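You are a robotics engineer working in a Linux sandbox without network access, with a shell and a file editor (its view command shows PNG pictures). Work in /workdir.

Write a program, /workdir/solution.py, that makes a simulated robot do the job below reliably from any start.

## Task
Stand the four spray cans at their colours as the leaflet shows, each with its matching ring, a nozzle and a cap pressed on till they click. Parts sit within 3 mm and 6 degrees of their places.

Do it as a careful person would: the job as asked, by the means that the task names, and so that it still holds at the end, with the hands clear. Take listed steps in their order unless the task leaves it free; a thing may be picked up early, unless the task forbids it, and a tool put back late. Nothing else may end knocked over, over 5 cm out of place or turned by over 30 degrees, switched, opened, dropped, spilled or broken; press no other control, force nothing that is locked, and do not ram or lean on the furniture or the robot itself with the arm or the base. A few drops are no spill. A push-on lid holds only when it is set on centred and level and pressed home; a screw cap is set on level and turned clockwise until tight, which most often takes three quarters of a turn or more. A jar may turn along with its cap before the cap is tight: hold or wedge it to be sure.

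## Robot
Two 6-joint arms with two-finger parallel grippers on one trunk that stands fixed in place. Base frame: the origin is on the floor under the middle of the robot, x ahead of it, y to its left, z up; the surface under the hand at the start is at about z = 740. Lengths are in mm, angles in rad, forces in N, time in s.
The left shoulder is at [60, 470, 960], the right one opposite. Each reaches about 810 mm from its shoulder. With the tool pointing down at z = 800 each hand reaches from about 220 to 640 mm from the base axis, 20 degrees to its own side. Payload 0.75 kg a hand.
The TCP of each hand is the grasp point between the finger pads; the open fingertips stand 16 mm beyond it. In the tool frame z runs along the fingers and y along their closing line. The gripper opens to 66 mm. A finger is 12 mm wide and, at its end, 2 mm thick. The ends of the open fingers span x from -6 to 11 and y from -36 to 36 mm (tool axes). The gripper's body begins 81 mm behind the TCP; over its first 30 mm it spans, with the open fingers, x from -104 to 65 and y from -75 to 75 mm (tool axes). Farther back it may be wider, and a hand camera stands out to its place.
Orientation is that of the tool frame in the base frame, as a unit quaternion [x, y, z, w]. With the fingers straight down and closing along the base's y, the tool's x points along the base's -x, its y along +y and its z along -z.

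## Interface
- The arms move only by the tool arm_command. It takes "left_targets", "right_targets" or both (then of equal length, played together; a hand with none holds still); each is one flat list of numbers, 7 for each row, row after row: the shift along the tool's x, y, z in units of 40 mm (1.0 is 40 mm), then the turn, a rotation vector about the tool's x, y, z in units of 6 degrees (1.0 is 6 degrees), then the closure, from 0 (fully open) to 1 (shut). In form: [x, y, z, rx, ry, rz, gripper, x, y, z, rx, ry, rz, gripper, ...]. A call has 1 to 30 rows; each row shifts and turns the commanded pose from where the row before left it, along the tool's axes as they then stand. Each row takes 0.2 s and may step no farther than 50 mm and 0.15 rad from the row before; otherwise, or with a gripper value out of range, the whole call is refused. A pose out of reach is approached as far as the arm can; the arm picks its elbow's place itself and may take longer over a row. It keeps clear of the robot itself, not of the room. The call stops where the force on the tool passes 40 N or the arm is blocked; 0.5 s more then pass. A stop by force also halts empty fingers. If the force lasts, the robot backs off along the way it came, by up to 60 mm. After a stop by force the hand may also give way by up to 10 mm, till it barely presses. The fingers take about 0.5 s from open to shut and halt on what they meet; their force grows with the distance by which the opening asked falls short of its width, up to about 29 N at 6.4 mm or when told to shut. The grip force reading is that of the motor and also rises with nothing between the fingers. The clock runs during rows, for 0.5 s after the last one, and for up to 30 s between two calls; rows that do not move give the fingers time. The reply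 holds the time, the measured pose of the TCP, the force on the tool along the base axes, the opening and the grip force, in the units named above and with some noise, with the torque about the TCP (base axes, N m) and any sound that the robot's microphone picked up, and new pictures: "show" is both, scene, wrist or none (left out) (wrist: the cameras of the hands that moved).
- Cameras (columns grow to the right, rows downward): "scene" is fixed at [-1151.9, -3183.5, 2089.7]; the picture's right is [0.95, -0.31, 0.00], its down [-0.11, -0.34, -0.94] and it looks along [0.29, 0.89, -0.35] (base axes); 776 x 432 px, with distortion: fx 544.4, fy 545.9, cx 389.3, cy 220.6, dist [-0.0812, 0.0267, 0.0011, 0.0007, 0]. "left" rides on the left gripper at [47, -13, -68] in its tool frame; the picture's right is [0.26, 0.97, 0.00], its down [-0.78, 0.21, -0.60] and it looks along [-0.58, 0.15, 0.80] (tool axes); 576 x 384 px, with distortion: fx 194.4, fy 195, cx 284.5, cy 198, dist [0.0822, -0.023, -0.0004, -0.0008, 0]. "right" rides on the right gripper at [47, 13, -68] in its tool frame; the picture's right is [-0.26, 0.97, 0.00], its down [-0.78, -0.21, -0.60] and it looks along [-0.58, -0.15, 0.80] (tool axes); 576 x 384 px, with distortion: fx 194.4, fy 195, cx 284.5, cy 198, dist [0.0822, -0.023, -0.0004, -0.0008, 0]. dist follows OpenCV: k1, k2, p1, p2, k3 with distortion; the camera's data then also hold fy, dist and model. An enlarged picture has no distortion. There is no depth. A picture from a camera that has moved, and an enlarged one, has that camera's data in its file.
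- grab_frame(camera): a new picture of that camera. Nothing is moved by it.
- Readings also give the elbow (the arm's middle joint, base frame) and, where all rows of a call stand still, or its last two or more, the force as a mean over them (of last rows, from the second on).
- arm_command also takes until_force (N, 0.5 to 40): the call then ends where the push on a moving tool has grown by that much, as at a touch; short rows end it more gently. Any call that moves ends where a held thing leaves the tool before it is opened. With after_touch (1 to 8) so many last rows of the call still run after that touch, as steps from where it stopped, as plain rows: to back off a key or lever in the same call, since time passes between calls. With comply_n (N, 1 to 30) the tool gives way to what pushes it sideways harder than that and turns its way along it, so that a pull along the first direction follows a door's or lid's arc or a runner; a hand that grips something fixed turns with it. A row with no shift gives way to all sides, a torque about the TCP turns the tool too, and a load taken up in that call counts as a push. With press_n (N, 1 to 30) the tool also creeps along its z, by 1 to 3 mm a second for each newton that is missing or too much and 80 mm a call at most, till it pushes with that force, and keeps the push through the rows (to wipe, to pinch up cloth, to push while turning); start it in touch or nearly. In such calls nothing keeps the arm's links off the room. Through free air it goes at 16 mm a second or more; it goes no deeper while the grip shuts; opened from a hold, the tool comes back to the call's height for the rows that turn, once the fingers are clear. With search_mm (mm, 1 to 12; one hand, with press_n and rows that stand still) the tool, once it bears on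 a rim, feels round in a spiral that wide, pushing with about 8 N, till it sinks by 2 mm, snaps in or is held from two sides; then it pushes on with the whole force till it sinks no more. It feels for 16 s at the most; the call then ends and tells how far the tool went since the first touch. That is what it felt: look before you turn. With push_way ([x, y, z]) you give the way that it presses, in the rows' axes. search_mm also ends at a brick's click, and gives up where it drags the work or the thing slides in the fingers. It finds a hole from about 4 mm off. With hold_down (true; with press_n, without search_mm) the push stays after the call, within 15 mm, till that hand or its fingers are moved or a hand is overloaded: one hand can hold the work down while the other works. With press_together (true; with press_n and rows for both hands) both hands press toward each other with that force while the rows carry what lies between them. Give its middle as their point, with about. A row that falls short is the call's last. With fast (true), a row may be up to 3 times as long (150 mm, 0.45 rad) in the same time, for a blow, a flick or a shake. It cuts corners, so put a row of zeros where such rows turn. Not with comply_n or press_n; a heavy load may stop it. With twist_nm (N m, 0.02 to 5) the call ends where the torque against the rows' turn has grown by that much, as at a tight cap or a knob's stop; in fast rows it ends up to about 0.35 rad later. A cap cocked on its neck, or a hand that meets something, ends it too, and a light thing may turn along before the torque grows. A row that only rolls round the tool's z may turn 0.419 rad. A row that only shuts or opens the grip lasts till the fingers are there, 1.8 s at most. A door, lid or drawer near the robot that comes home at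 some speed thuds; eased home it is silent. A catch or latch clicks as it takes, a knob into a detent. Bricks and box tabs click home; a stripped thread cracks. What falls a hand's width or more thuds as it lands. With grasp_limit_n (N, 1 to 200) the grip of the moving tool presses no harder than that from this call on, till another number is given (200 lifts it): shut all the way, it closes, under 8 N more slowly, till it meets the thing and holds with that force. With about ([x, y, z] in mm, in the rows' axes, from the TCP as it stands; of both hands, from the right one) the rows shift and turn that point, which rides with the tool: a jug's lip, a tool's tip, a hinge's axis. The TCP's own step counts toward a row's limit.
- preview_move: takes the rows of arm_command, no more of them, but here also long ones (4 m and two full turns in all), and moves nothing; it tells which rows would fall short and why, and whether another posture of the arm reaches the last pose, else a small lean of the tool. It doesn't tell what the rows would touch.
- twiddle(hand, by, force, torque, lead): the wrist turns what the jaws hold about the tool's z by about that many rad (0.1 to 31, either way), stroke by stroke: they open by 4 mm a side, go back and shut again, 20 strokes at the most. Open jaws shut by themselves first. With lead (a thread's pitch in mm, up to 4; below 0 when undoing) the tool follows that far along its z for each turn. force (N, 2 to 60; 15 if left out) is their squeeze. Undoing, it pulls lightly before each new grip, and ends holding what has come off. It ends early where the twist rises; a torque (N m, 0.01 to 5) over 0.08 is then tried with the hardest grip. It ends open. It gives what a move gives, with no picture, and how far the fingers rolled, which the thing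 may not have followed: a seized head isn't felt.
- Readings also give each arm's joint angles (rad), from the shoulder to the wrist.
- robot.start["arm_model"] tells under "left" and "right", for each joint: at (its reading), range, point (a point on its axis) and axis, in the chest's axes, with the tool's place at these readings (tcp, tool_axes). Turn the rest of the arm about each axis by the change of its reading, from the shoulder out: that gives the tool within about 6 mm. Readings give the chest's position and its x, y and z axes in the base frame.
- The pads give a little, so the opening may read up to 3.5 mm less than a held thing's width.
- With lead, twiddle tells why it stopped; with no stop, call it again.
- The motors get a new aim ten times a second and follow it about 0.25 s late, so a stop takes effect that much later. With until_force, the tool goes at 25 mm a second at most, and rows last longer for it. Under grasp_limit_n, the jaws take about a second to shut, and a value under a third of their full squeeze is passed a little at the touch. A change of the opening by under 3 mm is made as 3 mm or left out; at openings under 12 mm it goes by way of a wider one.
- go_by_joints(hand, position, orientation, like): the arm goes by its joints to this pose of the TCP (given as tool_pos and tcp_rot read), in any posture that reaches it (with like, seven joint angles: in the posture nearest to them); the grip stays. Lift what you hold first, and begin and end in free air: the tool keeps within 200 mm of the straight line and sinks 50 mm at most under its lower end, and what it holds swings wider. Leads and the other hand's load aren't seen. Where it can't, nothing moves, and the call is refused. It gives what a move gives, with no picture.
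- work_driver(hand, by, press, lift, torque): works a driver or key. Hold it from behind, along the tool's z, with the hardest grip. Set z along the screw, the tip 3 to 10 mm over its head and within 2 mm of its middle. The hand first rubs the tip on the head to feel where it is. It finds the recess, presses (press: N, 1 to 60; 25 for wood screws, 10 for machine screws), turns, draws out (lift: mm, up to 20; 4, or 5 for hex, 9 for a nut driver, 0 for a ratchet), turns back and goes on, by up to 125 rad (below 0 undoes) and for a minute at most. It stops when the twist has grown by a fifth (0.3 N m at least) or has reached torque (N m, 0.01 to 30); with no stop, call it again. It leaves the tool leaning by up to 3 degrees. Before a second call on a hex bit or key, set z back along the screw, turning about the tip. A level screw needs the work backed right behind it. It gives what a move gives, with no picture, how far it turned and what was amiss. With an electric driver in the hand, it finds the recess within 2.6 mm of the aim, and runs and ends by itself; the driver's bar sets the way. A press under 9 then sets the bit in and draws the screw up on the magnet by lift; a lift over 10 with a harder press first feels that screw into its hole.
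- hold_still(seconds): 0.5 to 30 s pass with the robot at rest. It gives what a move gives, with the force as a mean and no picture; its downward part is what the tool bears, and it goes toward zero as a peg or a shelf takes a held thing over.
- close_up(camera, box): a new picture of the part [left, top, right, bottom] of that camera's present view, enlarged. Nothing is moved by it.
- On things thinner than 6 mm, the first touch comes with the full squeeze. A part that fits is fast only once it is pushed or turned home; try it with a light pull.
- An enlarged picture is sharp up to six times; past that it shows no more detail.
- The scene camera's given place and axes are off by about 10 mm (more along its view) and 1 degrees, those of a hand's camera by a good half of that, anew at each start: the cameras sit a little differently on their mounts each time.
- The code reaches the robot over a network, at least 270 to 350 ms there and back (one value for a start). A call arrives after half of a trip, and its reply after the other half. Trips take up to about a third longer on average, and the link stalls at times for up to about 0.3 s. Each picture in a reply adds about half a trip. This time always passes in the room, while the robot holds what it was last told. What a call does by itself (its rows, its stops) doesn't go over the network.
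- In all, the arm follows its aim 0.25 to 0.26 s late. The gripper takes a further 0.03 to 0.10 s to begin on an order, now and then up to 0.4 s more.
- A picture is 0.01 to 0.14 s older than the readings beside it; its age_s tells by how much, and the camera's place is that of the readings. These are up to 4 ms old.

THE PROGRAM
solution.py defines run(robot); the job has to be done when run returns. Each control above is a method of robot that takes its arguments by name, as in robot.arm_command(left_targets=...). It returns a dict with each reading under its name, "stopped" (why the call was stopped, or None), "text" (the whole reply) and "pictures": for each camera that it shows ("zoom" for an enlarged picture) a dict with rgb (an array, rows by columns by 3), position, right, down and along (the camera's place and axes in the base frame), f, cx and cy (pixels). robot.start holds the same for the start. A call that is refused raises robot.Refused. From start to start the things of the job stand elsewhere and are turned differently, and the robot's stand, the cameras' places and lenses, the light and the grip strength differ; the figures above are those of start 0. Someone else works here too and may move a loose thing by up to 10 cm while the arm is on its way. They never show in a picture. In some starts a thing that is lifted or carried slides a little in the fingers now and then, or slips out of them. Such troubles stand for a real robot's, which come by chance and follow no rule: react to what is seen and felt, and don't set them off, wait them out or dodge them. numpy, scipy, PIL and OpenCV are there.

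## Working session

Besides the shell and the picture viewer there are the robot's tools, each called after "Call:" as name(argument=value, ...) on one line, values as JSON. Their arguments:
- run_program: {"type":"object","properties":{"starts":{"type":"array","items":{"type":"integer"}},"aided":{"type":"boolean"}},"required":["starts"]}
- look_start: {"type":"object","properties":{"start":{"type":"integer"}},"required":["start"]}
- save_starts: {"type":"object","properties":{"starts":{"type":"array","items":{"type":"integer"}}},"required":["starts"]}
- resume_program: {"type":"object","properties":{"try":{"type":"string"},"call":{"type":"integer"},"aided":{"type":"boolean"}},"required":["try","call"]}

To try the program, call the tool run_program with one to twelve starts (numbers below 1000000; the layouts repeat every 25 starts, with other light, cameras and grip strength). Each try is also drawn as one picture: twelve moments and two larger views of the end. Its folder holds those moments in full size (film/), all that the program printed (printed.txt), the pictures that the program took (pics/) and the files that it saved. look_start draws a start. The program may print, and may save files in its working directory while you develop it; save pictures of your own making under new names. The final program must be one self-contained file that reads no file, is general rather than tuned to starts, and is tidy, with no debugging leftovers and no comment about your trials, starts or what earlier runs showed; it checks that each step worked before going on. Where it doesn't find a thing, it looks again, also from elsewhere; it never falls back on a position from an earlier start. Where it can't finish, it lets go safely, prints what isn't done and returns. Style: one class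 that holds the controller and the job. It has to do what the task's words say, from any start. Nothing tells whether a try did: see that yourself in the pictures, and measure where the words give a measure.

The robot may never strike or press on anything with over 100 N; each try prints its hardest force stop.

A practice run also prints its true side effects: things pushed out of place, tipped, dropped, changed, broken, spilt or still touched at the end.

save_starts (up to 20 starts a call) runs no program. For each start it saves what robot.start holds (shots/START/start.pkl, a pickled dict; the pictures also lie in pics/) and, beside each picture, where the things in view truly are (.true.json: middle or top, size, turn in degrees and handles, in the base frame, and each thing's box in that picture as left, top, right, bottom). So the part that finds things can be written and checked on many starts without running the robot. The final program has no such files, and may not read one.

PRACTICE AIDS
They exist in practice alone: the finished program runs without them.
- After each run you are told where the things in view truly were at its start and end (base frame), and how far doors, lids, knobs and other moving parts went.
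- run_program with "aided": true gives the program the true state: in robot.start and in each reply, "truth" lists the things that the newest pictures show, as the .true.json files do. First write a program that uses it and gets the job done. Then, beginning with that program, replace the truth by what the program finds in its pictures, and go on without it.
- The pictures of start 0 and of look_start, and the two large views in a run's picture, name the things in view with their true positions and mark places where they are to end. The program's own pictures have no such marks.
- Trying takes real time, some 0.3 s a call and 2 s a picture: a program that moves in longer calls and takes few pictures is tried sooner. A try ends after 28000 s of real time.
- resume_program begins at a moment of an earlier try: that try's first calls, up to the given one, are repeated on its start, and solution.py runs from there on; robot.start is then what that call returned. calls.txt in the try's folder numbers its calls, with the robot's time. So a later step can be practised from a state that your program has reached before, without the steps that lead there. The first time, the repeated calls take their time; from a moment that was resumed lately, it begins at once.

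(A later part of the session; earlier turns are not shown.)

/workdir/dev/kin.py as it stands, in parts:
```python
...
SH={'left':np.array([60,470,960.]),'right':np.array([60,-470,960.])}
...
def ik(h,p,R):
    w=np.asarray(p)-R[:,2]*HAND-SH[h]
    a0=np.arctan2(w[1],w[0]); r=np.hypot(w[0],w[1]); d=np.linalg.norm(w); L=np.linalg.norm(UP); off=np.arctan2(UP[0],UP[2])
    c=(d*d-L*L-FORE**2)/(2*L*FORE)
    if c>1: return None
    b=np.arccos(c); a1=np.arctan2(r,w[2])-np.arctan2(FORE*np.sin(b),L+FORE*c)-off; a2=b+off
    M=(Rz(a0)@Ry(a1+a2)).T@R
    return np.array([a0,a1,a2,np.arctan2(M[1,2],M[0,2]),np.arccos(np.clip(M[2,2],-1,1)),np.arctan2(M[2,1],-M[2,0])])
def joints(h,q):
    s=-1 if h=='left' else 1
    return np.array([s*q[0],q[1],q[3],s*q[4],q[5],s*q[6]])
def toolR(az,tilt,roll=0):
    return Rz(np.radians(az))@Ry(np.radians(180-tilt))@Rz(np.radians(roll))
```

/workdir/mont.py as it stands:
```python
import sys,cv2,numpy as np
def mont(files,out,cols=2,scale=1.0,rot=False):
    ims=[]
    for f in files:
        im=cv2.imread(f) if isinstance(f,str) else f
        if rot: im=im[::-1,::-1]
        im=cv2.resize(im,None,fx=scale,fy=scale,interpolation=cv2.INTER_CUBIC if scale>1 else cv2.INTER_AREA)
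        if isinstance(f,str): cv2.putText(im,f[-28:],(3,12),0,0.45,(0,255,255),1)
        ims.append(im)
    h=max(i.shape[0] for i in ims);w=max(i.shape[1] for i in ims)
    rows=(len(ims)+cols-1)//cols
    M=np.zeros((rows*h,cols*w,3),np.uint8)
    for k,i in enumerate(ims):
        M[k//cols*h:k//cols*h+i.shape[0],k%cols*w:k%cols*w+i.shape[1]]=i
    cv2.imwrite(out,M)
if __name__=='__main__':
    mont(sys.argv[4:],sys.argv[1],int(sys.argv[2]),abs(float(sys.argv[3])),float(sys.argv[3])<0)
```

Call:
run_program(starts=[0,4,9], aided=true)

```text
start 0: the program ran to its end; ended at 435 s after 261 calls; force stops 0; side effects: none; picture: runs/007_start0/film.png
truly, at the start (base frame, mm): can stand middle [550.0, -52.0, 764.0], turned -89.0 degrees; red spray can middle [425.0, 151.0, 813.0], turned 81.0 degrees; yellow spray can middle [531.0, 386.0, 805.0], turned 2.0 degrees; green spray can middle [559.0, 176.0, 813.0], turned 90.0 degrees; blue spray can middle [445.0, 259.0, 813.0], turned -10.0 degrees; red colour ring middle [445.0, -95.0, 754.0], turned -89.0 degrees; white nozzle middle [393.0, 15.0, 755.0], turned -21.0 degrees; black safety cap middle [503.0, -277.0, 763.0], turned 88.0 degrees; yellow colour ring middle [443.0, 71.0, 754.0], turned -89.0 degrees; white nozzle middle [367.0, -25.0, 755.0], turned -89.0 degrees; black safety cap middle [503.0, -465.0, 755.0], turned 21.0 degrees; green colour ring middle [434.0, -181.0, 754.0], turned 12.0 degrees; white nozzle middle [368.0, -85.0, 755.0], turned -89.0 degrees; black safety cap middle [636.0, -305.0, 763.0], turned -48.0 degrees; blue colour ring middle [461.0, -10.0, 754.0], turned 95.0 degrees; white nozzle middle [369.0, -145.0, 755.0], turned -89.0 degrees
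truly, at the end (base frame, mm): can stand middle [550.0, -52.0, 764.0], turned -89.0 degrees; red spray can middle [425.0, 151.0, 813.0], turned 81.0 degrees; yellow spray can middle [531.0, 386.0, 805.0], turned 2.0 degrees; green spray can middle [559.0, 176.0, 813.0], turned 90.0 degrees; blue spray can middle [445.0, 259.0, 813.0], turned -10.0 degrees; red colour ring middle [445.0, -95.0, 754.0], turned -89.0 degrees; white nozzle middle [393.0, 15.0, 755.0], turned -21.0 degrees; black safety cap middle [473.0, -361.0, 763.0], turned 93.0 degrees; yellow colour ring middle [443.0, 71.0, 754.0], turned -89.0 degrees; white nozzle middle [367.0, -25.0, 755.0], turned -89.0 degrees; black safety cap middle [503.0, -465.0, 755.0], turned 21.0 degrees; green colour ring middle [434.0, -181.0, 754.0], turned 12.0 degrees; white nozzle middle [368.0, -85.0, 755.0], turned -89.0 degrees; black safety cap middle [636.0, -305.0, 763.0], turned -48.0 degrees; blue colour ring middle [461.0, -10.0, 754.0], turned 95.0 degrees; white nozzle middle [369.0, -145.0, 755.0], turned -89.0 degrees
.79  0.92 -1.47 -1.54] 1.7 1.9
0 3.3 [ 2.15 -1.39  3.93  0.31 -1.56 -0.9 ] 2.1 1.9
0 3.6 [ 2.31 -1.43  3.95  1.09 -1.45 -1.46] 2.36 1.9
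0 3.3 [ 2.4  -1.57  4.13  0.78 -1.69 -1.33] 2.39 1.9
0 3.0 [ 2.17 -1.63  4.06  0.27 -1.54 -0.97] 2.13 1.8
0 2.5 [ 1.76 -1.71  4.14  0.36 -1.41 -1.05] 1.72 1.8
0 2.0 [ 1.03 -1.73  4.05  1.1  -1.34 -1.6 ] 0.95 1.9
0 0 [-0.87 -1.74  3.88  0.54 -1.35 -1.25] -0.97 1.9
1 3 [-0.97 -0.18  3.84  0.94 -1.14 -1.68] -0.09 1.8
1 3.3 [-1.07  0.08  3.66  1.21 -1.26 -1.95] 0.21 1.9
1 3.6 [-1.03  0.24  3.67  0.95 -1.51 -1.76] 0.24 1.9
1 3.3 [-1.04  0.26  3.83  1.07 -1.47 -1.85] 0.28 1.8
1 3.0 [-0.97  0.31  3.75  0.69 -1.28 -1.11] 0.34 1.8
1 2.5 [-0.99  0.3   3.78  0.75 -1.29 -1.28] 0.29 1.9
1 2.0 [-1.    0.28  3.79  0.76 -1.28 -1.29] 0.24 1.9
1 0 [-1.04 -0.73  3.68  0.64 -1.27 -1.26] -0.94 1.8
2 3 [-1.04 -1.07  5.64  0.59 -1.02 -1.18] 6.06 1.9
2 3.3 [-1.05 -1.2   6.62  0.94 -1.31 -1.51] 6.75 1.9
2 3.6 [-1.01 -1.34  7.1   0.4  -1.41 -1.08] 7.12 1.8
2 3.3 [-0.95 -1.41  7.19  0.28 -1.29 -1.06] 7.18 1.9
2 3.0 [-1.   -1.47  7.11  0.5  -1.18 -1.24] 6.99 1.9
2 2.5 [-0.97 -1.56  6.49  0.47 -0.73 -1.07] 6.33 1.9
2 2.0 [-0.98 -1.64  6.31  0.68 -0.88 -1.26] 6.2 1.8
2 0 [-1.08 -1.66  4.24  1.07 -0.86 -1.56] 4.25 1.9
3 3 [-1.08 -1.73  4.14  3.57 -1.02 -1.28] 3.9 1.8
3 3.3 [-1.17 -1.79  4.09  4.51 -1.19 -2.01] 4.77 1.9
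3 3.6 [-1.23 -1.86  4.12  4.65 -1.29 -2.06] 4.55 1.9
3 3.3 [-1.18 -1.89  3.98  4.53 -1.24 -1.92] 4.53 1.8
3 3.0 [-1.2  -1.97  4.07  4.25 -1.17 -1.88] 4.22 1.9
3 2.5 [-1.19 -2.02  4.03  3.71 -1.2  -1.79] 3.68 1.9
3 2.0 [-1.2  -2.06  4.05  3.1  -1.32 -1.45] 3.07 1.8
3 0 [-1.05 -2.15  4.04  0.66 -1.39 -0.9 ] 0.81 1.9
4 3 [-1.01 -2.11  3.91  0.57  1.22 -1.01] 1.38 1.9
4 3.3 [-0.94 -2.16  3.87  0.17  2.02 -0.88] 2.1 1.9
4 3.6 [-1.   -2.14  3.72  0.68  2.43 -1.19] 2.29 1.9
4 3.3 [-1.05 -2.24  3.72  0.79  2.38 -1.2 ] 1.85 1.8
4 3.0 [-1.   -2.25  3.76  0.56  1.9  -1.06] 1.96 1.9
4 2.5 [-1.03 -2.29  3.74  0.53  1.34 -1.16] 1.3 1.9
4 2.0 [-1.07 -2.28  3.75  0.76  0.94 -1.35] 0.75 1.8
4 0 [-1.08 -2.29  3.74  0.8  -0.32 -1.45] -0.37 1.9
5 3 [-1.06 -2.33  3.67  1.02 -0.8   1.03] 1.18 1.8
5 3.3 [-1.08 -2.34  3.68  0.63 -1.03  1.86] 1.85 1.8
5 3.6 [-1.08 -2.34  3.61  0.63 -0.97  1.87] 1.86 1.9
5 3.3 [-1.16 -2.36  3.62  1.18 -1.07  1.55] 1.51 1.9
5 3.0 [-1.2  -2.38  3.7   1.22 -1.13  1.5 ] 1.49 1.9
5 2.5 [-1.21 -2.38  3.73  0.88 -1.15  1.2 ] 1.22 1.9
5 2.0 [-1.16 -2.41  3.8   1.22 -1.32  0.5 ] 0.48 1.8
5 0 [-1.25 -2.42  3.74  1.1  -1.12 -1.4 ] -1.17 1.8

start 4: the program ran to its end; ended at 442 s after 270 calls; force stops 0; side effects: none; picture: runs/007_start4/film.png
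truly, at the start (base frame, mm): can stand middle [443.0, 100.0, 764.0], turned -91.0 degrees; red spray can middle [376.0, 345.0, 813.0], turned -91.0 degrees; yellow spray can middle [412.0, 441.0, 813.0], turned -114.0 degrees; green spray can middle [510.0, 330.0, 813.0], turned 170.0 degrees; blue spray can middle [299.0, 388.0, 813.0], turned -110.0 degrees; red colour ring middle [338.0, 60.0, 754.0], turned -91.0 degrees; white nozzle middle [262.0, 192.0, 755.0], turned -91.0 degrees; black safety cap middle [297.0, -180.0, 763.0], turned -36.0 degrees; yellow colour ring middle [309.0, 243.0, 754.0], turned -85.0 degrees; white nozzle middle [262.0, 132.0, 755.0], turned -91.0 degrees; black safety cap middle [370.0, -224.0, 763.0], turned -91.0 degrees; green colour ring middle [332.0, -41.0, 754.0], turned -74.0 degrees; white nozzle middle [261.0, 72.0, 755.0], turned -91.0 degrees; black safety cap middle [433.0, -128.0, 763.0], turned -127.0 degrees; blue colour ring middle [324.0, 140.0, 754.0], turned -55.0 degrees; white nozzle middle [260.0, 12.0, 755.0], turned -91.0 degrees
truly, at the end (base frame, mm): can stand middle [443.0, 100.0, 764.0], turned -91.0 degrees; red spray can middle [376.0, 345.0, 813.0], turned -91.0 degrees; yellow spray can middle [412.0, 441.0, 813.0], turned -114.0 degrees; green spray can middle [510.0, 330.0, 813.0], turned 170.0 degrees; blue spray can middle [299.0, 388.0, 813.0], turned -110.0 degrees; red colour ring middle [338.0, 60.0, 754.0], turned -91.0 degrees; white nozzle middle [262.0, 192.0, 755.0], turned -91.0 degrees; black safety cap middle [297.0, -180.0, 763.0], turned -36.0 degrees; yellow colour ring middle [309.0, 243.0, 754.0], turned -85.0 degrees; white nozzle middle [262.0, 132.0, 755.0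], turned -91.0 degrees; black safety cap middle [370.0, -224.0, 763.0], turned -91.0 degrees; green colour ring middle [332.0, -41.0, 754.0], turned -74.0 degrees; white nozzle middle [261.0, 72.0, 755.0], turned -91.0 degrees; black safety cap middle [433.0, -128.0, 763.0], turned -127.0 degrees; blue colour ring middle [324.0, 140.0, 754.0], turned -55.0 degrees; white nozzle middle [260.0, 12.0, 755.0], turned -91.0 degrees
 -6.89  3.08] 2.72 1.8
0 3.3 [ 3.1   3.65  4.96 -2.39 -7.05  3.34] 3.16 1.8
0 3.6 [ 3.48  3.64  4.79 -2.5  -6.81  3.46] 3.53 1.8
0 3.3 [ 3.38  3.5   4.96 -2.48 -6.98  3.11] 3.36 1.9
0 3.0 [ 3.15  3.41  4.99 -2.77 -7.07  3.56] 3.09 1.9
0 2.5 [ 2.52  3.38  5.   -2.38 -7.07  3.33] 2.51 1.8
0 2.0 [ 2.01  3.27  5.17 -2.51 -7.36  3.45] 2.03 1.9
0 0 [-0.05  3.22  5.21 -2.22 -7.    2.98] -0.06 1.8
1 3 [-0.23  4.88  5.15 -2.24 -7.53  2.82] 5.07 1.8
1 3.3 [-0.23  5.05  4.92 -2.18 -7.32  2.74] 5.09 1.9
1 3.6 [-0.23  5.5   4.89 -2.17 -7.46  2.83] 5.54 1.9
1 3.3 [-0.27  5.58  4.62 -1.9  -7.07  2.55] 5.6 1.9
1 3.0 [-0.25  5.6   4.47 -1.97 -6.86  2.56] 5.64 1.8
1 2.5 [-0.21  5.58  4.43 -2.12 -7.05  2.98] 5.58 1.9
1 2.0 [-0.16  5.58  4.45 -2.53 -6.98  3.25] 5.52 1.9
1 0 [-0.17  3.94  4.71 -2.38 -6.92  3.28] 3.82 1.9
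2 3 [-0.11  3.74  7.21 -2.26 -7.12  2.99] 7.43 1.9
2 3.3 [-0.06  3.66  7.59 -2.35 -7.09  3.12] 7.68 1.9
2 3.6 [-0.07  3.6   8.08 -2.44 -7.16  3.28] 8.08 1.8
2 3.3 [-0.09  3.52  8.17 -2.25 -7.12  3.02] 8.04 1.8
2 3.0 [-0.06  3.56  7.97 -2.39 -7.01  3.21] 8.09 1.8
2 2.5 [-0.07  3.44  7.72 -2.74 -7.05  3.46] 7.66 1.9
2 2.0 [-0.07  3.39  7.22 -2.17 -7.02  3.15] 7.18 1.9
2 0 [-0.06  3.29  5.66 -2.68 -7.09  3.63] 5.56 1.8
3 3 [-0.03  3.28  5.39  0.7  -7.14  3.15] 0.87 1.8
3 3.3 [-0.01  3.17  5.4   0.9  -7.2   3.16] 0.93 1.8
3 3.6 [ 0.    3.16  5.28  1.23 -7.14  3.1 ] 1.53 1.8
3 3.3 [ 0.01  3.05  5.38  1.25 -7.26  2.69] 1.41 1.9
3 3.0 [ 0.01  3.03  5.28  0.95 -7.24  2.71] 0.98 1.8
3 2.5 [-0.05  2.98  5.29  0.72 -7.31  2.53] 0.47 1.8
3 2.0 [-0.05  2.92  5.36  0.13 -7.4   2.75] -0.11 1.9
3 0 [-0.03  2.85  5.4  -2.4  -7.45  3.35] -2.85 1.9
4 3 [-0.03  2.81  5.35 -2.39 -4.82  3.25] -4.4 1.9
4 3.3 [ 0.    2.82  5.28 -2.33 -4.41  3.22] -4.47 1.9
4 3.6 [ 0.01  2.73  5.52 -2.22 -3.91  3.03] -3.84 1.9
4 3.3 [-0.01  2.72  5.37 -2.02 -3.69  2.83] -3.66 1.9
4 3.0 [-0.07  2.7   5.27 -2.29 -4.23  2.97] -4.5 1.8
4 2.5 [-0.04  2.66  5.36 -2.4  -4.42  3.21] -4.38 1.9
4 2.0 [-0.08  2.71  5.03 -2.34 -4.88  3.25] -4.99 1.9
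4 0 [-0.09  2.62  5.2  -2.3  -6.78  3.22] -6.77 1.8
5 3 [-0.06  2.62  5.09 -2.37 -7.09  5.95] 6.05 1.8
5 3.3 [-0.1   2.59  5.15 -2.29 -7.18  6.03] 6.02 1.8
5 3.6 [-0.09  2.56  5.18 -2.69 -7.16  6.89] 6.74 1.9
5 3.3 [-0.07  2.57  5.1  -2.32 -7.14  6.45] 6.46 1.9
5 3.0 [-0.06  2.55  5.16 -2.34 -7.17  6.47] 6.49 1.8
5 2.5 [-0.07  2.54  5.17 -2.3  -7.14  6.05] 6.08 1.9
5 2.0 [-0.06  2.5   5.26 -2.38 -7.19  5.38] 5.34 1.9
5 0 [-0.08  2.48  5.26 -2.67 -7.21  3.86] 3.64 1.9

start 9: the program ran to its end; ended at 421 s after 264 calls; force stops 0; side effects: none; picture: runs/007_start9/film.png
truly, at the start (base frame, mm): can stand middle [490.0, -50.0, 764.0], turned -90.0 degrees; red spray can middle [324.0, 155.0, 813.0], turned -115.0 degrees; yellow spray can middle [457.0, 272.0, 813.0], turned -97.0 degrees; green spray can middle [511.0, 165.0, 813.0], turned 120.0 degrees; blue spray can middle [326.0, 236.0, 813.0], turned 70.0 degrees; red colour ring middle [385.0, -91.0, 754.0], turned -90.0 degrees; white nozzle middle [308.0, 40.0, 755.0], turned -90.0 degrees; black safety cap middle [433.0, -293.0, 763.0], turned 52.0 degrees; yellow colour ring middle [385.0, 75.0, 754.0], turned -90.0 degrees; white nozzle middle [308.0, -20.0, 755.0], turned -90.0 degrees; black safety cap middle [455.0, -398.0, 763.0], turned -42.0 degrees; green colour ring middle [332.0, -253.0, 754.0], turned 151.0 degrees; white nozzle middle [308.0, -80.0, 755.0], turned -90.0 degrees; black safety cap middle [542.0, -295.0, 763.0], turned -118.0 degrees; blue colour ring middle [385.0, -8.0, 754.0], turned -90.0 degrees; white nozzle middle [308.0, -140.0, 755.0], turned -90.0 degrees
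truly, at the end (base frame, mm): can stand middle [490.0, -50.0, 764.0], turned -90.0 degrees; red spray can middle [324.0, 155.0, 813.0], turned -115.0 degrees; yellow spray can middle [457.0, 272.0, 813.0], turned -97.0 degrees; green spray can middle [511.0, 165.0, 813.0], turned 120.0 degrees; blue spray can middle [326.0, 236.0, 813.0], turned 70.0 degrees; red colour ring middle [385.0, -91.0, 754.0], turned -90.0 degrees; black safety cap middle [433.0, -293.0, 763.0], turned 52.0 degrees; yellow colour ring middle [385.0, 75.0, 754.0], turned -90.0 degrees; white nozzle middle [308.0, -20.0, 755.0], turned -90.0 degrees; black safety cap middle [455.0, -398.0, 763.0], turned -42.0 degrees; green colour ring middle [332.0, -253.0, 754.0], turned 151.0 degrees; white nozzle middle [308.0, -80.0, 755.0], turned -90.0 degrees; black safety cap middle [542.0, -295.0, 763.0], turned -118.0 degrees; blue colour ring middle [385.0, -8.0, 754.0], turned -90.0 degrees; white nozzle middle [308.0, -140.0, 755.0], turned -90.0 degrees; black safety cap middle [530.0, -469.0, 755.0], turned -130.0 degrees
0 3 [ 2.88  1.28 -0.16  0.19  0.4  -0.13] 3.03 1.8
0 3.3 [ 3.16  1.18 -0.22  0.14  0.42 -0.09] 3.15 1.8
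0 3.6 [ 3.47  1.16 -0.29  0.25  0.43  0.03] 3.46 1.7
0 3.3 [ 3.47  1.08 -0.22  0.22  0.33 -0.1 ] 3.45 1.8
0 3.0 [ 3.32  1.04 -0.27 -0.38  0.21  0.39] 3.31 1.8
0 2.5 [ 2.86  0.98 -0.26 -0.17  0.24  0.31] 2.82 1.8
0 2.0 [ 2.    0.97 -0.25  0.79  0.36 -0.66] 1.96 1.8
0 0 [ 0.33  0.95 -0.14  0.11  0.21  0.13] 0.2 1.7
1 3 [ 0.05  2.41 -0.06  0.35  0.12 -0.22] 2.52 1.8
1 3.3 [ 0.    2.57 -0.01  0.46  0.   -0.33] 2.65 1.8
1 3.6 [ 0.04  2.86 -0.06  0.21  0.1  -0.07] 2.98 1.8
1 3.3 [ 0.03  2.96 -0.03  0.27  0.21 -0.23] 2.99 1.8
1 3.0 [ 0.02  2.99 -0.03  0.27  0.19 -0.25] 3.01 1.8
1 2.5 [-0.02  3.01 -0.1   0.32  0.24 -0.33] 3.0 1.8
1 2.0 [-0.06  2.99 -0.06  0.36  0.22 -0.4 ] 2.9 1.8
1 0 [-0.07  1.47 -0.02  0.42  0.38 -0.34] 1.38 1.8
2 3 [-0.04  1.33  2.26  0.13  0.41 -0.24] 2.48 1.8
2 3.3 [-0.04  1.21  2.88 -0.11  0.25 -0.02] 2.92 1.8
2 3.6 [-0.11  1.13  3.06  0.66  0.18 -0.6 ] 3.02 1.8
2 3.3 [-0.13  1.07  3.1   0.58  0.39 -0.54] 3.17 1.8
2 3.0 [-0.06  1.04  3.05  0.12  0.56 -0.06] 3.12 1.8
2 2.5 [-0.05  0.89  2.83 -0.13  0.35  0.09] 2.83 1.8
2 2.0 [-0.04  0.9   2.23 -0.25  0.56  0.34] 2.1 1.8
2 0 [-0.05  0.83  0.58  0.08  0.37  0.02] 0.41 1.8
3 3 [-0.05  0.78  0.32  3.05  0.51 -0.2 ] 3.25 1.8
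3 3.3 [-0.01  0.7   0.26  3.05  0.5  -0.05] 3.19 1.8
3 3.6 [ 0.01  0.66  0.29  4.03  0.02 -0.38] 4.25 1.8
3 3.3 [-0.01  0.65  0.21  4.15  0.19 -0.48] 4.17 1.8
3 3.0 [-0.07  0.63  0.1   3.49  0.36 -0.43] 3.42 1.8
3 2.5 [-0.05  0.63 -0.08  3.23  0.45 -0.28] 3.2 1.8
3 2.0 [ 0.05  0.59 -0.16  1.85  0.47  0.46] 1.8 1.8
3 0 [ 0.01  0.6  -0.26  0.83  0.53 -0.31] 0.81 1.8
4 3 [ 0.06  0.52 -0.19 -0.09  2.98  0.12] 2.95 1.8
4 3.3 [ 0.08  0.48 -0.02 -0.05  2.98  0.16] 3.12 1.8
4 3.6 [ 0.08  0.47 -0.02 -0.2   3.82  0.25] 3.88 1.8
4 3.3 [ 0.06  0.48 -0.11  0.34  3.86  0.05] 3.88 1.8
4 3.0 [ 0.01  0.44 -0.14  0.36  3.56 -0.15] 3.26 1.8
4 2.5 [ 0.06  0.41 -0.09  0.1   3.31  0.13] 3.21 1.8
4 2.0 [ 0.03  0.37 -0.1  -0.12  2.78  0.22] 2.88 1.8
4 0 [ 0.04  0.37 -0.14  0.58  0.47 -0.37] 0.35 1.8
5 3 [ 0.05  0.35  0.04 -0.16  0.18  2.91] 2.88 1.8
5 3.3 [ 0.05  0.29  0.12 -0.05  0.35  3.36] 3.45 1.8
5 3.6 [0.04 0.3  0.08 0.18 0.25 3.43] 3.46 1.8
5 3.3 [ 0.07  0.3  -0.01  0.16  0.34  3.47] 3.38 1.7
5 3.0 [0.04 0.2  0.16 0.27 0.12 3.38] 3.34 1.8
5 2.5 [-0.01  0.21  0.04  0.1   0.35  3.2 ] 3.17 1.8
5 2.0 [ 0.05  0.24 -0.    0.    0.11  2.15] 2.16 1.9
5 0 [0.   0.24 0.02 0.37 0.16 0.19] 0.53 1.7
```

```bash
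cd /workdir; ls runs
```

```text
002_start1
004_start0
005_start0
006_start0
007_start0
007_start4
007_start9
```

```bash
cd /workdir; python3 - <<'E'
import sys,pickle; sys.path.insert(0,'dev')
from kin import *
np.set_printoptions(precision=2,suppress=True,linewidth=200)
for r in ['0','4','9']:
  st,log=pickle.load(open(f'runs/007_start{r}/log.pkl','rb'))
  print(r,len(log)); c=0
  for i,(n,k,o,cmd) in enumerate(log):
    ex=[l for l in o['text'].split('\n') if not l.startswith(('left_','right_','time_s','chest','pictures','truth','left joints','right joints'))]
    if n=='arm_command' and any(ex):
        h='left' if 'left_targets' in k else 'right'
        c+=1
        if c<4: print(i,h,ex, np.array(o[h+'_tool_pos'])-cmd[h][0],np.degrees(ik(h,*cmd[h])))
  n,k,o,cmd=[l for l in log if l[0]=='grab_frame'][0]
print(o.keys(),o['text'][:300])
print(np.degrees(ik('right',np.array([440,-110,960.]),toolR(40,35))))
E
```

```text
0 261AttributeError: 'NoneType' object has no attribute 'degrees'

The above exception was the direct cause of the following exception:

Traceback (most recent call last):
  File "<stdin>", line 12, in <module>
TypeError: loop of ufunc does not support argument 0 of type NoneType which has no callable degrees method
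```

```bash
cd /workdir; python3 - <<'E'
import sys,pickle; sys.path.insert(0,'dev')
from kin import *
np.set_printoptions(precision=2,suppress=True,linewidth=200)
for r in ['0','4','9']:
  st,log=pickle.load(open(f'runs/007_start{r}/log.pkl','rb'))
  print(r,len(log)); c=0
  for i,(n,k,o,cmd) in enumerate(log):
    ex=[l for l in o['text'].split('\n') if not l.startswith(('left_','right_','time_s','chest','pictures','truth','left joints','right joints'))]
    if n=='arm_command' and any(ex):
        h='left' if 'left_targets' in k else 'right'
        c+=1
        if c<4: print(i,h,ex, np.array(o[h+'_tool_pos'])-cmd[h][0],ik(h,*cmd[h]))
  n,k,o,cmd=[l for l in log if l[0]=='grab_frame'][0]
print(o.keys(),o['text'][:300])
print(np.degrees(ik('right',np.array([440,-110,960.]),toolR(40,35))))
E
```

```text
0 261
57 left ['left hand out of reach, approached as far as the arm can: row 3 (row 3: the arm is stretched; short by 6.0 mm and 0.035 rad)'] [-2.5 -6.  10.5] None
70 left ['left hand out of reach, approached as far as the arm can: row 1 (row 1: the arm is stretched; short by 25.0 mm and 0.0 rad)'] [ -3.2  -4.2 -87.3] None
72 right ['right hand out of reach, approached as far as the arm can: row 12 (row 12: the arm is stretched; short by 16.0 mm and 0.017 rad)'] [ -0.47 -16.18   5.  ] None
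4 270
0 left ['head pan, tilt: [0.276, 0.988]'] [-0.2  0.4 -7.6] [-0.36  0.05  1.55 -0.    1.56 -0.36]
1 left ['head pan, tilt: [0.276, 0.988]'] [ 1.6 -3.5 -0.8] [ 0.   -0.41  2.02  0.    1.36  0.  ]
2 right ['right hand out of reach, approached as far as the arm can: row 2 (row 2: the arm is stretched; short by 16.0 mm and 0.0 rad)', 'head pan, tilt: [0.276, 0.988]'] [ -0.7  -1.5 -40.4] None
9 264
70 left ['left hand out of reach, approached as far as the arm can: row 3 (row 3: the arm is stretched; short by 14.0 mm and 0.0 rad)'] [ -0.2   1.  -11.5] None
dict_keys(['stopped', 'text', 'taken', 'truth', 'pictures']) taken
[44.42 14.17 97.9  -4.64 33.1   7.51]
```

```bash
cd /workdir; python3 - <<'E'
import pickle,numpy as np
np.set_printoptions(precision=2,suppress=True,linewidth=200)
for s in range(25):
    d=pickle.load(open(f'shots/{s}/start.pkl','rb'))
    p=d['pictures']['scene'];l=d['pictures']['left'];r=d['pictures']['right']
    from scipy.spatial.transform import Rotation as Rot
    R=Rot.from_quat(d['left_tcp_rot']).as_matrix()
    R2=Rot.from_quat(d['right_tcp_rot']).as_matrix()
    print(s,p['position'],p['rgb'].shape[:2],p['f'],[k for k in d if 'head' in k],'|',l['rgb'].shape[:2],l['f'],l['cx'],l['cy'],l['dist'][:2],R.T@(l['position']-d['left_tool_pos']),R.T@l['along'],r['f'],R2.T@(r['position']-d['right_tool_pos']),d['arm_model']['left']['point'][1],d['chest position'])
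E
python3 mont.py /tmp/a.png 4 0.55 shots/{1,2,3,4,5,6,7,8,9,10,11,12}/pics/000_scene.png
```

```text
0 [-1151.9 -3183.5  2089.7] (432, 776) 544.4 [] | (384, 576) 194.4 284.5 198.0 [ 0.08 -0.02] [ 47.08 -12.42 -67.65] [-0.58  0.15  0.8 ] 194.4 [ 46.7  12.2 -67.2] [60.0, 470.0, 0.0] [-0.0, -0.0, 960.0]
1 [-1356.8 -2393.4  2338.1] (432, 776) 520.9 [] | (384, 576) 194.4 284.5 198.0 [ 0.08 -0.02] [ 47.34 -12.69 -67.9 ] [-0.58  0.15  0.8 ] 194.4 [ 48.7   12.3  -66.86] [60.0, 470.0, 0.0] [-0.1, 0.0, 960.1]
2 [-123.1   14.2 1488.4] (432, 776) 319.2 ['head pan, tilt'] | (384, 576) 194.4 284.5 198.0 [ 0.08 -0.02] [ 47.34 -12.19 -67.7 ] [-0.58  0.15  0.8 ] 194.4 [ 46.78  11.79 -67.17] [60.0, 470.0, 0.0] [0.1, 0.2, 959.9]
3 [ -787.1 -2694.9  2134.2] (432, 776) 543.8 [] | (384, 576) 194.4 284.5 198.0 [ 0.08 -0.02] [ 46.92 -12.82 -67.56] [-0.58  0.15  0.8 ] 194.4 [ 47.38  11.66 -67.11] [60.0, 470.0, 0.0] [-0.1, -0.1, 960.2]
4 [-131.2   21.4 1481. ] (432, 776) 292.6 ['head pan, tilt'] | (384, 576) 194.4 284.5 198.0 [ 0.08 -0.02] [ 47.78 -12.06 -67.35] [-0.58  0.15  0.8 ] 194.4 [ 46.51  12.95 -66.92] [60.0, 470.0, 0.0] [-0.0, 0.1, 959.9]
5 [-1191.8 -3230.6  1898.3] (432, 776) 544.4 [] | (384, 576) 194.4 284.5 198.0 [ 0.08 -0.02] [ 47.52 -12.55 -67.52] [-0.58  0.16  0.8 ] 194.4 [ 46.31  12.45 -67.13] [60.0, 470.0, 0.0] [-0.0, 0.1, 959.9]
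6 [-1962.4 -1209.7  2280.4] (432, 776) 236.0 [] | (384, 576) 194.4 284.5 198.0 [ 0.08 -0.02] [ 47.72 -12.92 -67.67] [-0.58  0.15  0.8 ] 194.4 [ 50.99  13.39 -64.99] [60.0, 470.0, 0.0] [0.1, -0.2, 960.0]
7 [-1213.5 -3734.7  1952. ] (432, 776) 544.4 [] | (384, 576) 194.4 284.5 198.0 [ 0.08 -0.02] [ 47.75 -12.32 -67.58] [-0.58  0.15  0.8 ] 194.4 [ 46.5   12.56 -66.8 ] [60.0, 470.0, 0.0] [-0.1, -0.1, 959.9]
8 [ -528.7 -2133.3  1543.7] (432, 776) 470.9 [] | (384, 576) 194.4 284.5 198.0 [ 0.08 -0.02] [ 47.62 -12.82 -67.55] [-0.58  0.15  0.8 ] 194.4 [ 47.84  13.36 -67.13] [60.0, 470.0, 0.0] [-0.0, -0.2, 960.0]
9 [-2018.8 -1803.6  2113.4] (432, 776) 366.5 [] | (384, 576) 194.4 284.5 198.0 [ 0.08 -0.02] [ 47.34 -12.79 -67.58] [-0.58  0.15  0.8 ] 194.4 [ 48.08  11.56 -66.91] [60.0, 470.0, 0.0] [0.1, 0.0, 960.0]
10 [-1004.  -2312.5  1853.2] (432, 776) 544.4 [] | (384, 576) 194.4 284.5 198.0 [ 0.08 -0.02] [ 47.81 -12.89 -67.47] [-0.58  0.15  0.8 ] 194.4 [ 48.38  12.56 -66.82] [60.0, 470.0, 0.0] [0.0, -0.1, 960.0]
11 [-2045.6 -1444.   1862.7] (432, 776) 264.8 [] | (384, 576) 194.4 284.5 198.0 [ 0.08 -0.02] [ 47.94 -12.72 -67.64] [-0.58  0.15  0.8 ] 194.4 [ 47.07  13.72 -66.96] [60.0, 470.0, 0.0] [-0.1, -0.1, 959.7]
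12 [ -529.6 -2441.3  1578.8] (432, 776) 544.4 [] | (384, 576) 194.4 284.5 198.0 [ 0.08 -0.02] [ 47.88 -12.49 -67.6 ] [-0.58  0.15  0.8 ] 194.4 [ 48.    13.53 -66.95] [60.0, 470.0, 0.0] [-0.2, -0.1, 960.1]
13 [ -361.3 -2231.4  1405.4] (432, 776) 544.4 [] | (384, 576) 194.4 284.5 198.0 [ 0.08 -0.02] [ 47.31 -12.92 -67.55] [-0.58  0.15  0.8 ] 194.4 [ 48.04  11.86 -66.81] [60.0, 470.0, 0.0] [-0.1, 0.0, 960.0]
14 [-2343.4 -1319.2  2207.1] (432, 776) 330.6 [] | (384, 576) 194.4 284.5 198.0 [ 0.08 -0.02] [ 47.95 -12.55 -67.43] [-0.58  0.15  0.8 ] 194.4 [ 47.43  13.73 -67.06] [60.0, 470.0, 0.0] [0.2, 0.1, 960.0]
15 [ -769.3 -1887.2  2059.5] (432, 776) 258.0 [] | (384, 576) 194.4 284.5 198.0 [ 0.08 -0.02] [ 47.32 -13.02 -67.76] [-0.58  0.15  0.8 ] 194.4 [ 48.09  11.82 -66.84] [60.0, 470.0, 0.0] [-0.0, 0.1, 960.1]
16 [-135.9   -5.  1473.8] (432, 776) 283.0 ['head pan, tilt'] | (384, 576) 194.4 284.5 198.0 [ 0.08 -0.02] [ 47.78 -12.75 -67.62] [-0.58  0.15  0.8 ] 194.4 [ 48.27  13.53 -66.85] [60.0, 470.0, 0.0] [0.1, -0.2, 959.9]
17 [ -603.1 -2030.5  1850.6] (432, 776) 311.2 [] | (384, 576) 194.4 284.5 198.0 [ 0.08 -0.02] [ 47.92 -12.92 -67.85] [-0.58  0.15  0.8 ] 194.4 [ 47.31  13.62 -66.86] [60.0, 470.0, 0.0] [-0.0, 0.0, 959.8]
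18 [ -468.5 -2527.9  1427.4] (432, 776) 544.4 [] | (384, 576) 194.4 284.5 198.0 [ 0.08 -0.02] [ 47.28 -13.02 -67.55] [-0.58  0.15  0.8 ] 194.4 [ 48.41  12.02 -67.14] [60.0, 470.0, 0.0] [-0.0, 0.0, 960.0]
19 [-2493.7 -1269.9  2211.1] (432, 776) 328.6 [] | (384, 576) 194.4 284.5 198.0 [ 0.08 -0.02] [ 47.51 -13.06 -67.62] [-0.58  0.15  0.8 ] 194.4 [ 48.51  13.23 -66.95] [60.0, 470.0, 0.0] [0.0, 0.0, 959.9]
20 [-112.     2.9 1503.7] (432, 776) 302.2 ['head pan, tilt'] | (384, 576) 194.4 284.5 198.0 [ 0.08 -0.02] [ 47.27 -12.33 -67.34] [-0.58  0.15  0.8 ] 194.4 [ 46.48  12.56 -66.82] [60.0, 470.0, 0.0] [-0.1, 0.0, 960.0]
21 [-129.5   16.5 1481.6] (432, 776) 332.9 ['head pan, tilt'] | (384, 576) 194.4 284.5 198.0 [ 0.08 -0.02] [ 47.52 -13.02 -67.76] [-0.58  0.15  0.8 ] 194.4 [ 48.7   13.33 -66.75] [60.0, 470.0, 0.0] [0.1, 0.1, 960.0]
22 [-1762.6 -2344.   2074.3] (432, 776) 543.6 [] | (384, 576) 194.4 284.5 198.0 [ 0.08 -0.02] [ 47.12 -12.79 -67.5 ] [-0.58  0.15  0.8 ] 194.4 [ 47.41  11.95 -67.1 ] [60.0, 470.0, 0.0] [0.1, -0.0, 960.1]
23 [-1472.8 -2134.8  2006. ] (432, 776) 453.7 [] | (384, 576) 194.4 284.5 198.0 [ 0.08 -0.02] [ 47.61 -12.66 -67.72] [-0.58  0.15  0.8 ] 194.4 [ 47.5   13.43 -67.05] [60.0, 470.0, 0.0] [0.1, -0.0, 959.9]
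24 [-119.1    0.8 1492.3] (432, 776) 303.2 ['head pan, tilt'] | (384, 576) 194.4 284.5 198.0 [ 0.08 -0.02] [ 47.11 -12.39 -67.69] [-0.58  0.15  0.8 ] 194.4 [ 47.38  11.79 -66.86] [60.0, 470.0, 0.0] [-0.1, 0.1, 959.8]
```

View /tmp/a.png

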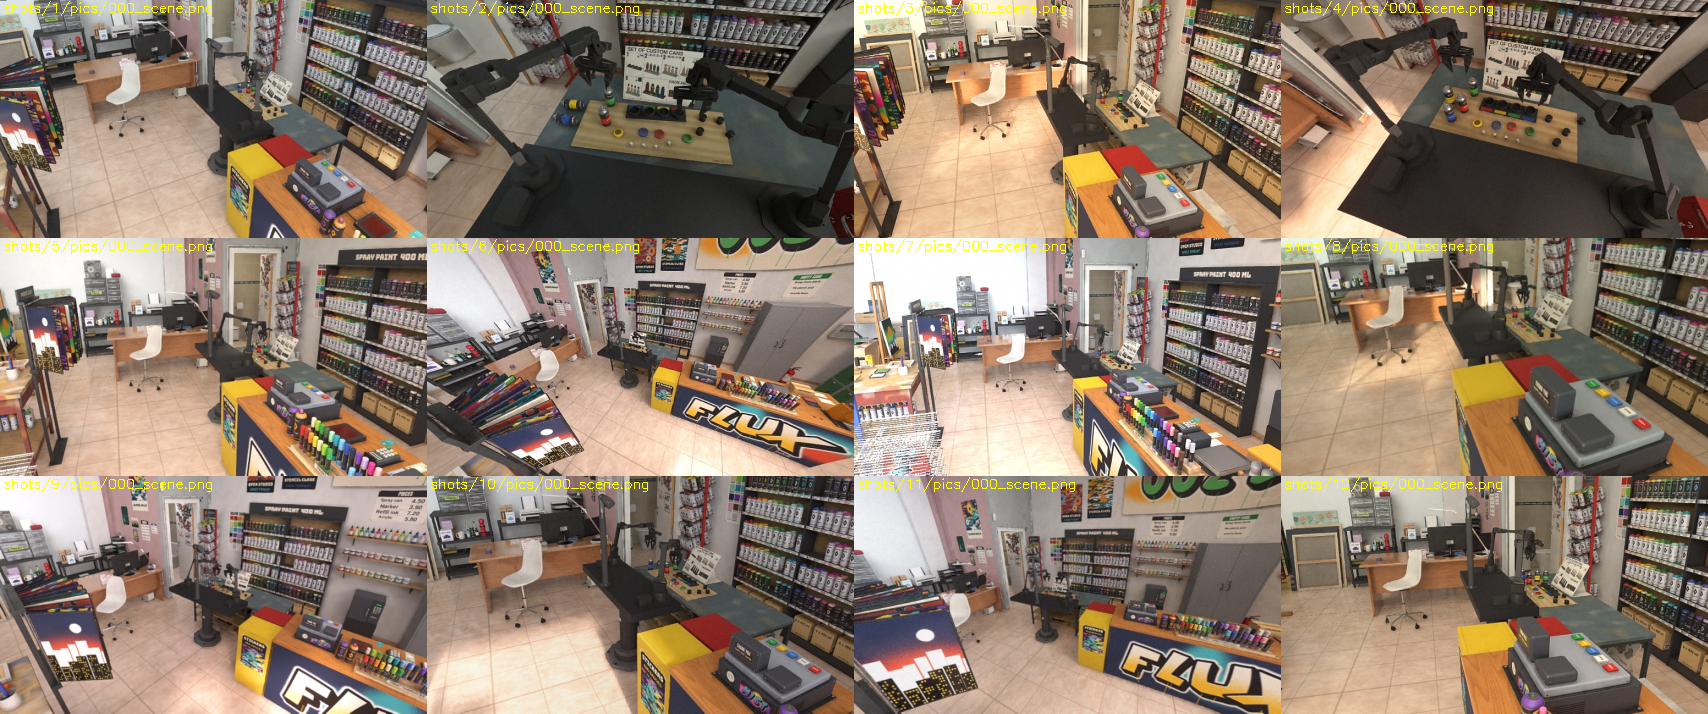

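```bash
cd /workdir; python3 - <<'E'
import sys,pickle; sys.path.insert(0,'dev')
from kin import *
from mont import mont
np.set_printoptions(precision=3,suppress=True,linewidth=200)
ims=[]
for r in ['0','4','9']:
  st,log=pickle.load(open(f'runs/007_start{r}/log.pkl','rb'))
  last=None; V=[]
  for n,k,o,cmd in log:
    if n=='grab_frame':
        h=k['camera']; p=o['pictures'][h]
        P=np.array(last[h+'_tool_pos']);R=Rot.from_quat(last[h+'_tcp_rot']).as_matrix()
        V.append(dict(h=h,pic=p,P=P,R=R,q=joints(h,last[h+'_joint angles']),w=last[h+'_width'],truth=o['truth']))
    else: last=o
  pickle.dump(V,open(f'/tmp/cal{r}.pkl','wb'))
  for h in SH:
    A=np.array([np.r_[v['R'].T@(v['pic']['position']-v['P']),v['R'].T@v['pic']['right'],v['R'].T@v['pic']['down'],v['R'].T@v['pic']['along']] for v in V if v['h']==h])
    print(r,h,A.mean(0),A.std(0)[:4])
  ims+=[V[i]['pic']['rgb'][::-1,::-1,::-1] for i in (3,28,40)]
mont(ims,'/tmp/a.png',3,1)
print(V[3]['truth'][:2],V[3]['pic']['position'],V[3]['pic']['right'][0])
E
```

```text
0 left [ 47.591 -12.288 -67.662   0.257   0.966  -0.     -0.775   0.206  -0.597  -0.577   0.154   0.802] [0.238 0.185 0.135 0.001]
0 right [ 47.297  11.951 -66.999  -0.255   0.967  -0.     -0.776  -0.205  -0.597  -0.577  -0.152   0.802] [0.35  0.253 0.173 0.001]
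4 left [ 47.774 -12.41  -67.694   0.256   0.967   0.     -0.775   0.206  -0.597  -0.577   0.153   0.802] [0.167 0.175 0.147 0.001]
4 right [ 46.97   12.287 -66.795  -0.255   0.967   0.     -0.776  -0.204  -0.597  -0.577  -0.153   0.802] [0.306 0.211 0.172 0.001]
9 left [ 47.188 -12.682 -67.526   0.256   0.967   0.     -0.775   0.206  -0.597  -0.577   0.153   0.802] [0.223 0.199 0.163 0.001]
9 right [ 48.763  12.238 -66.997  -0.255   0.967   0.001  -0.776  -0.204  -0.597  -0.577  -0.153   0.802] [0.372 0.397 0.414 0.001]
[{'name': 'can stand', 'centre': [490.0, -50.0, 764.0], 'size': [330.0, 96.0, 32.0], 'yaw': -90.0, 'tilt': 0, 'foot_top_z': [748.0, 780.0]}, {'name': 'red spray can', 'centre': [324.0, 155.0, 813.0], 'size': [52.0, 52.0, 131.0], 'yaw': -115.0, 'tilt': 0, 'foot_top_z': [748.0, 879.0]}] [ 268.8   56.7 1027.7] 0.6122
```

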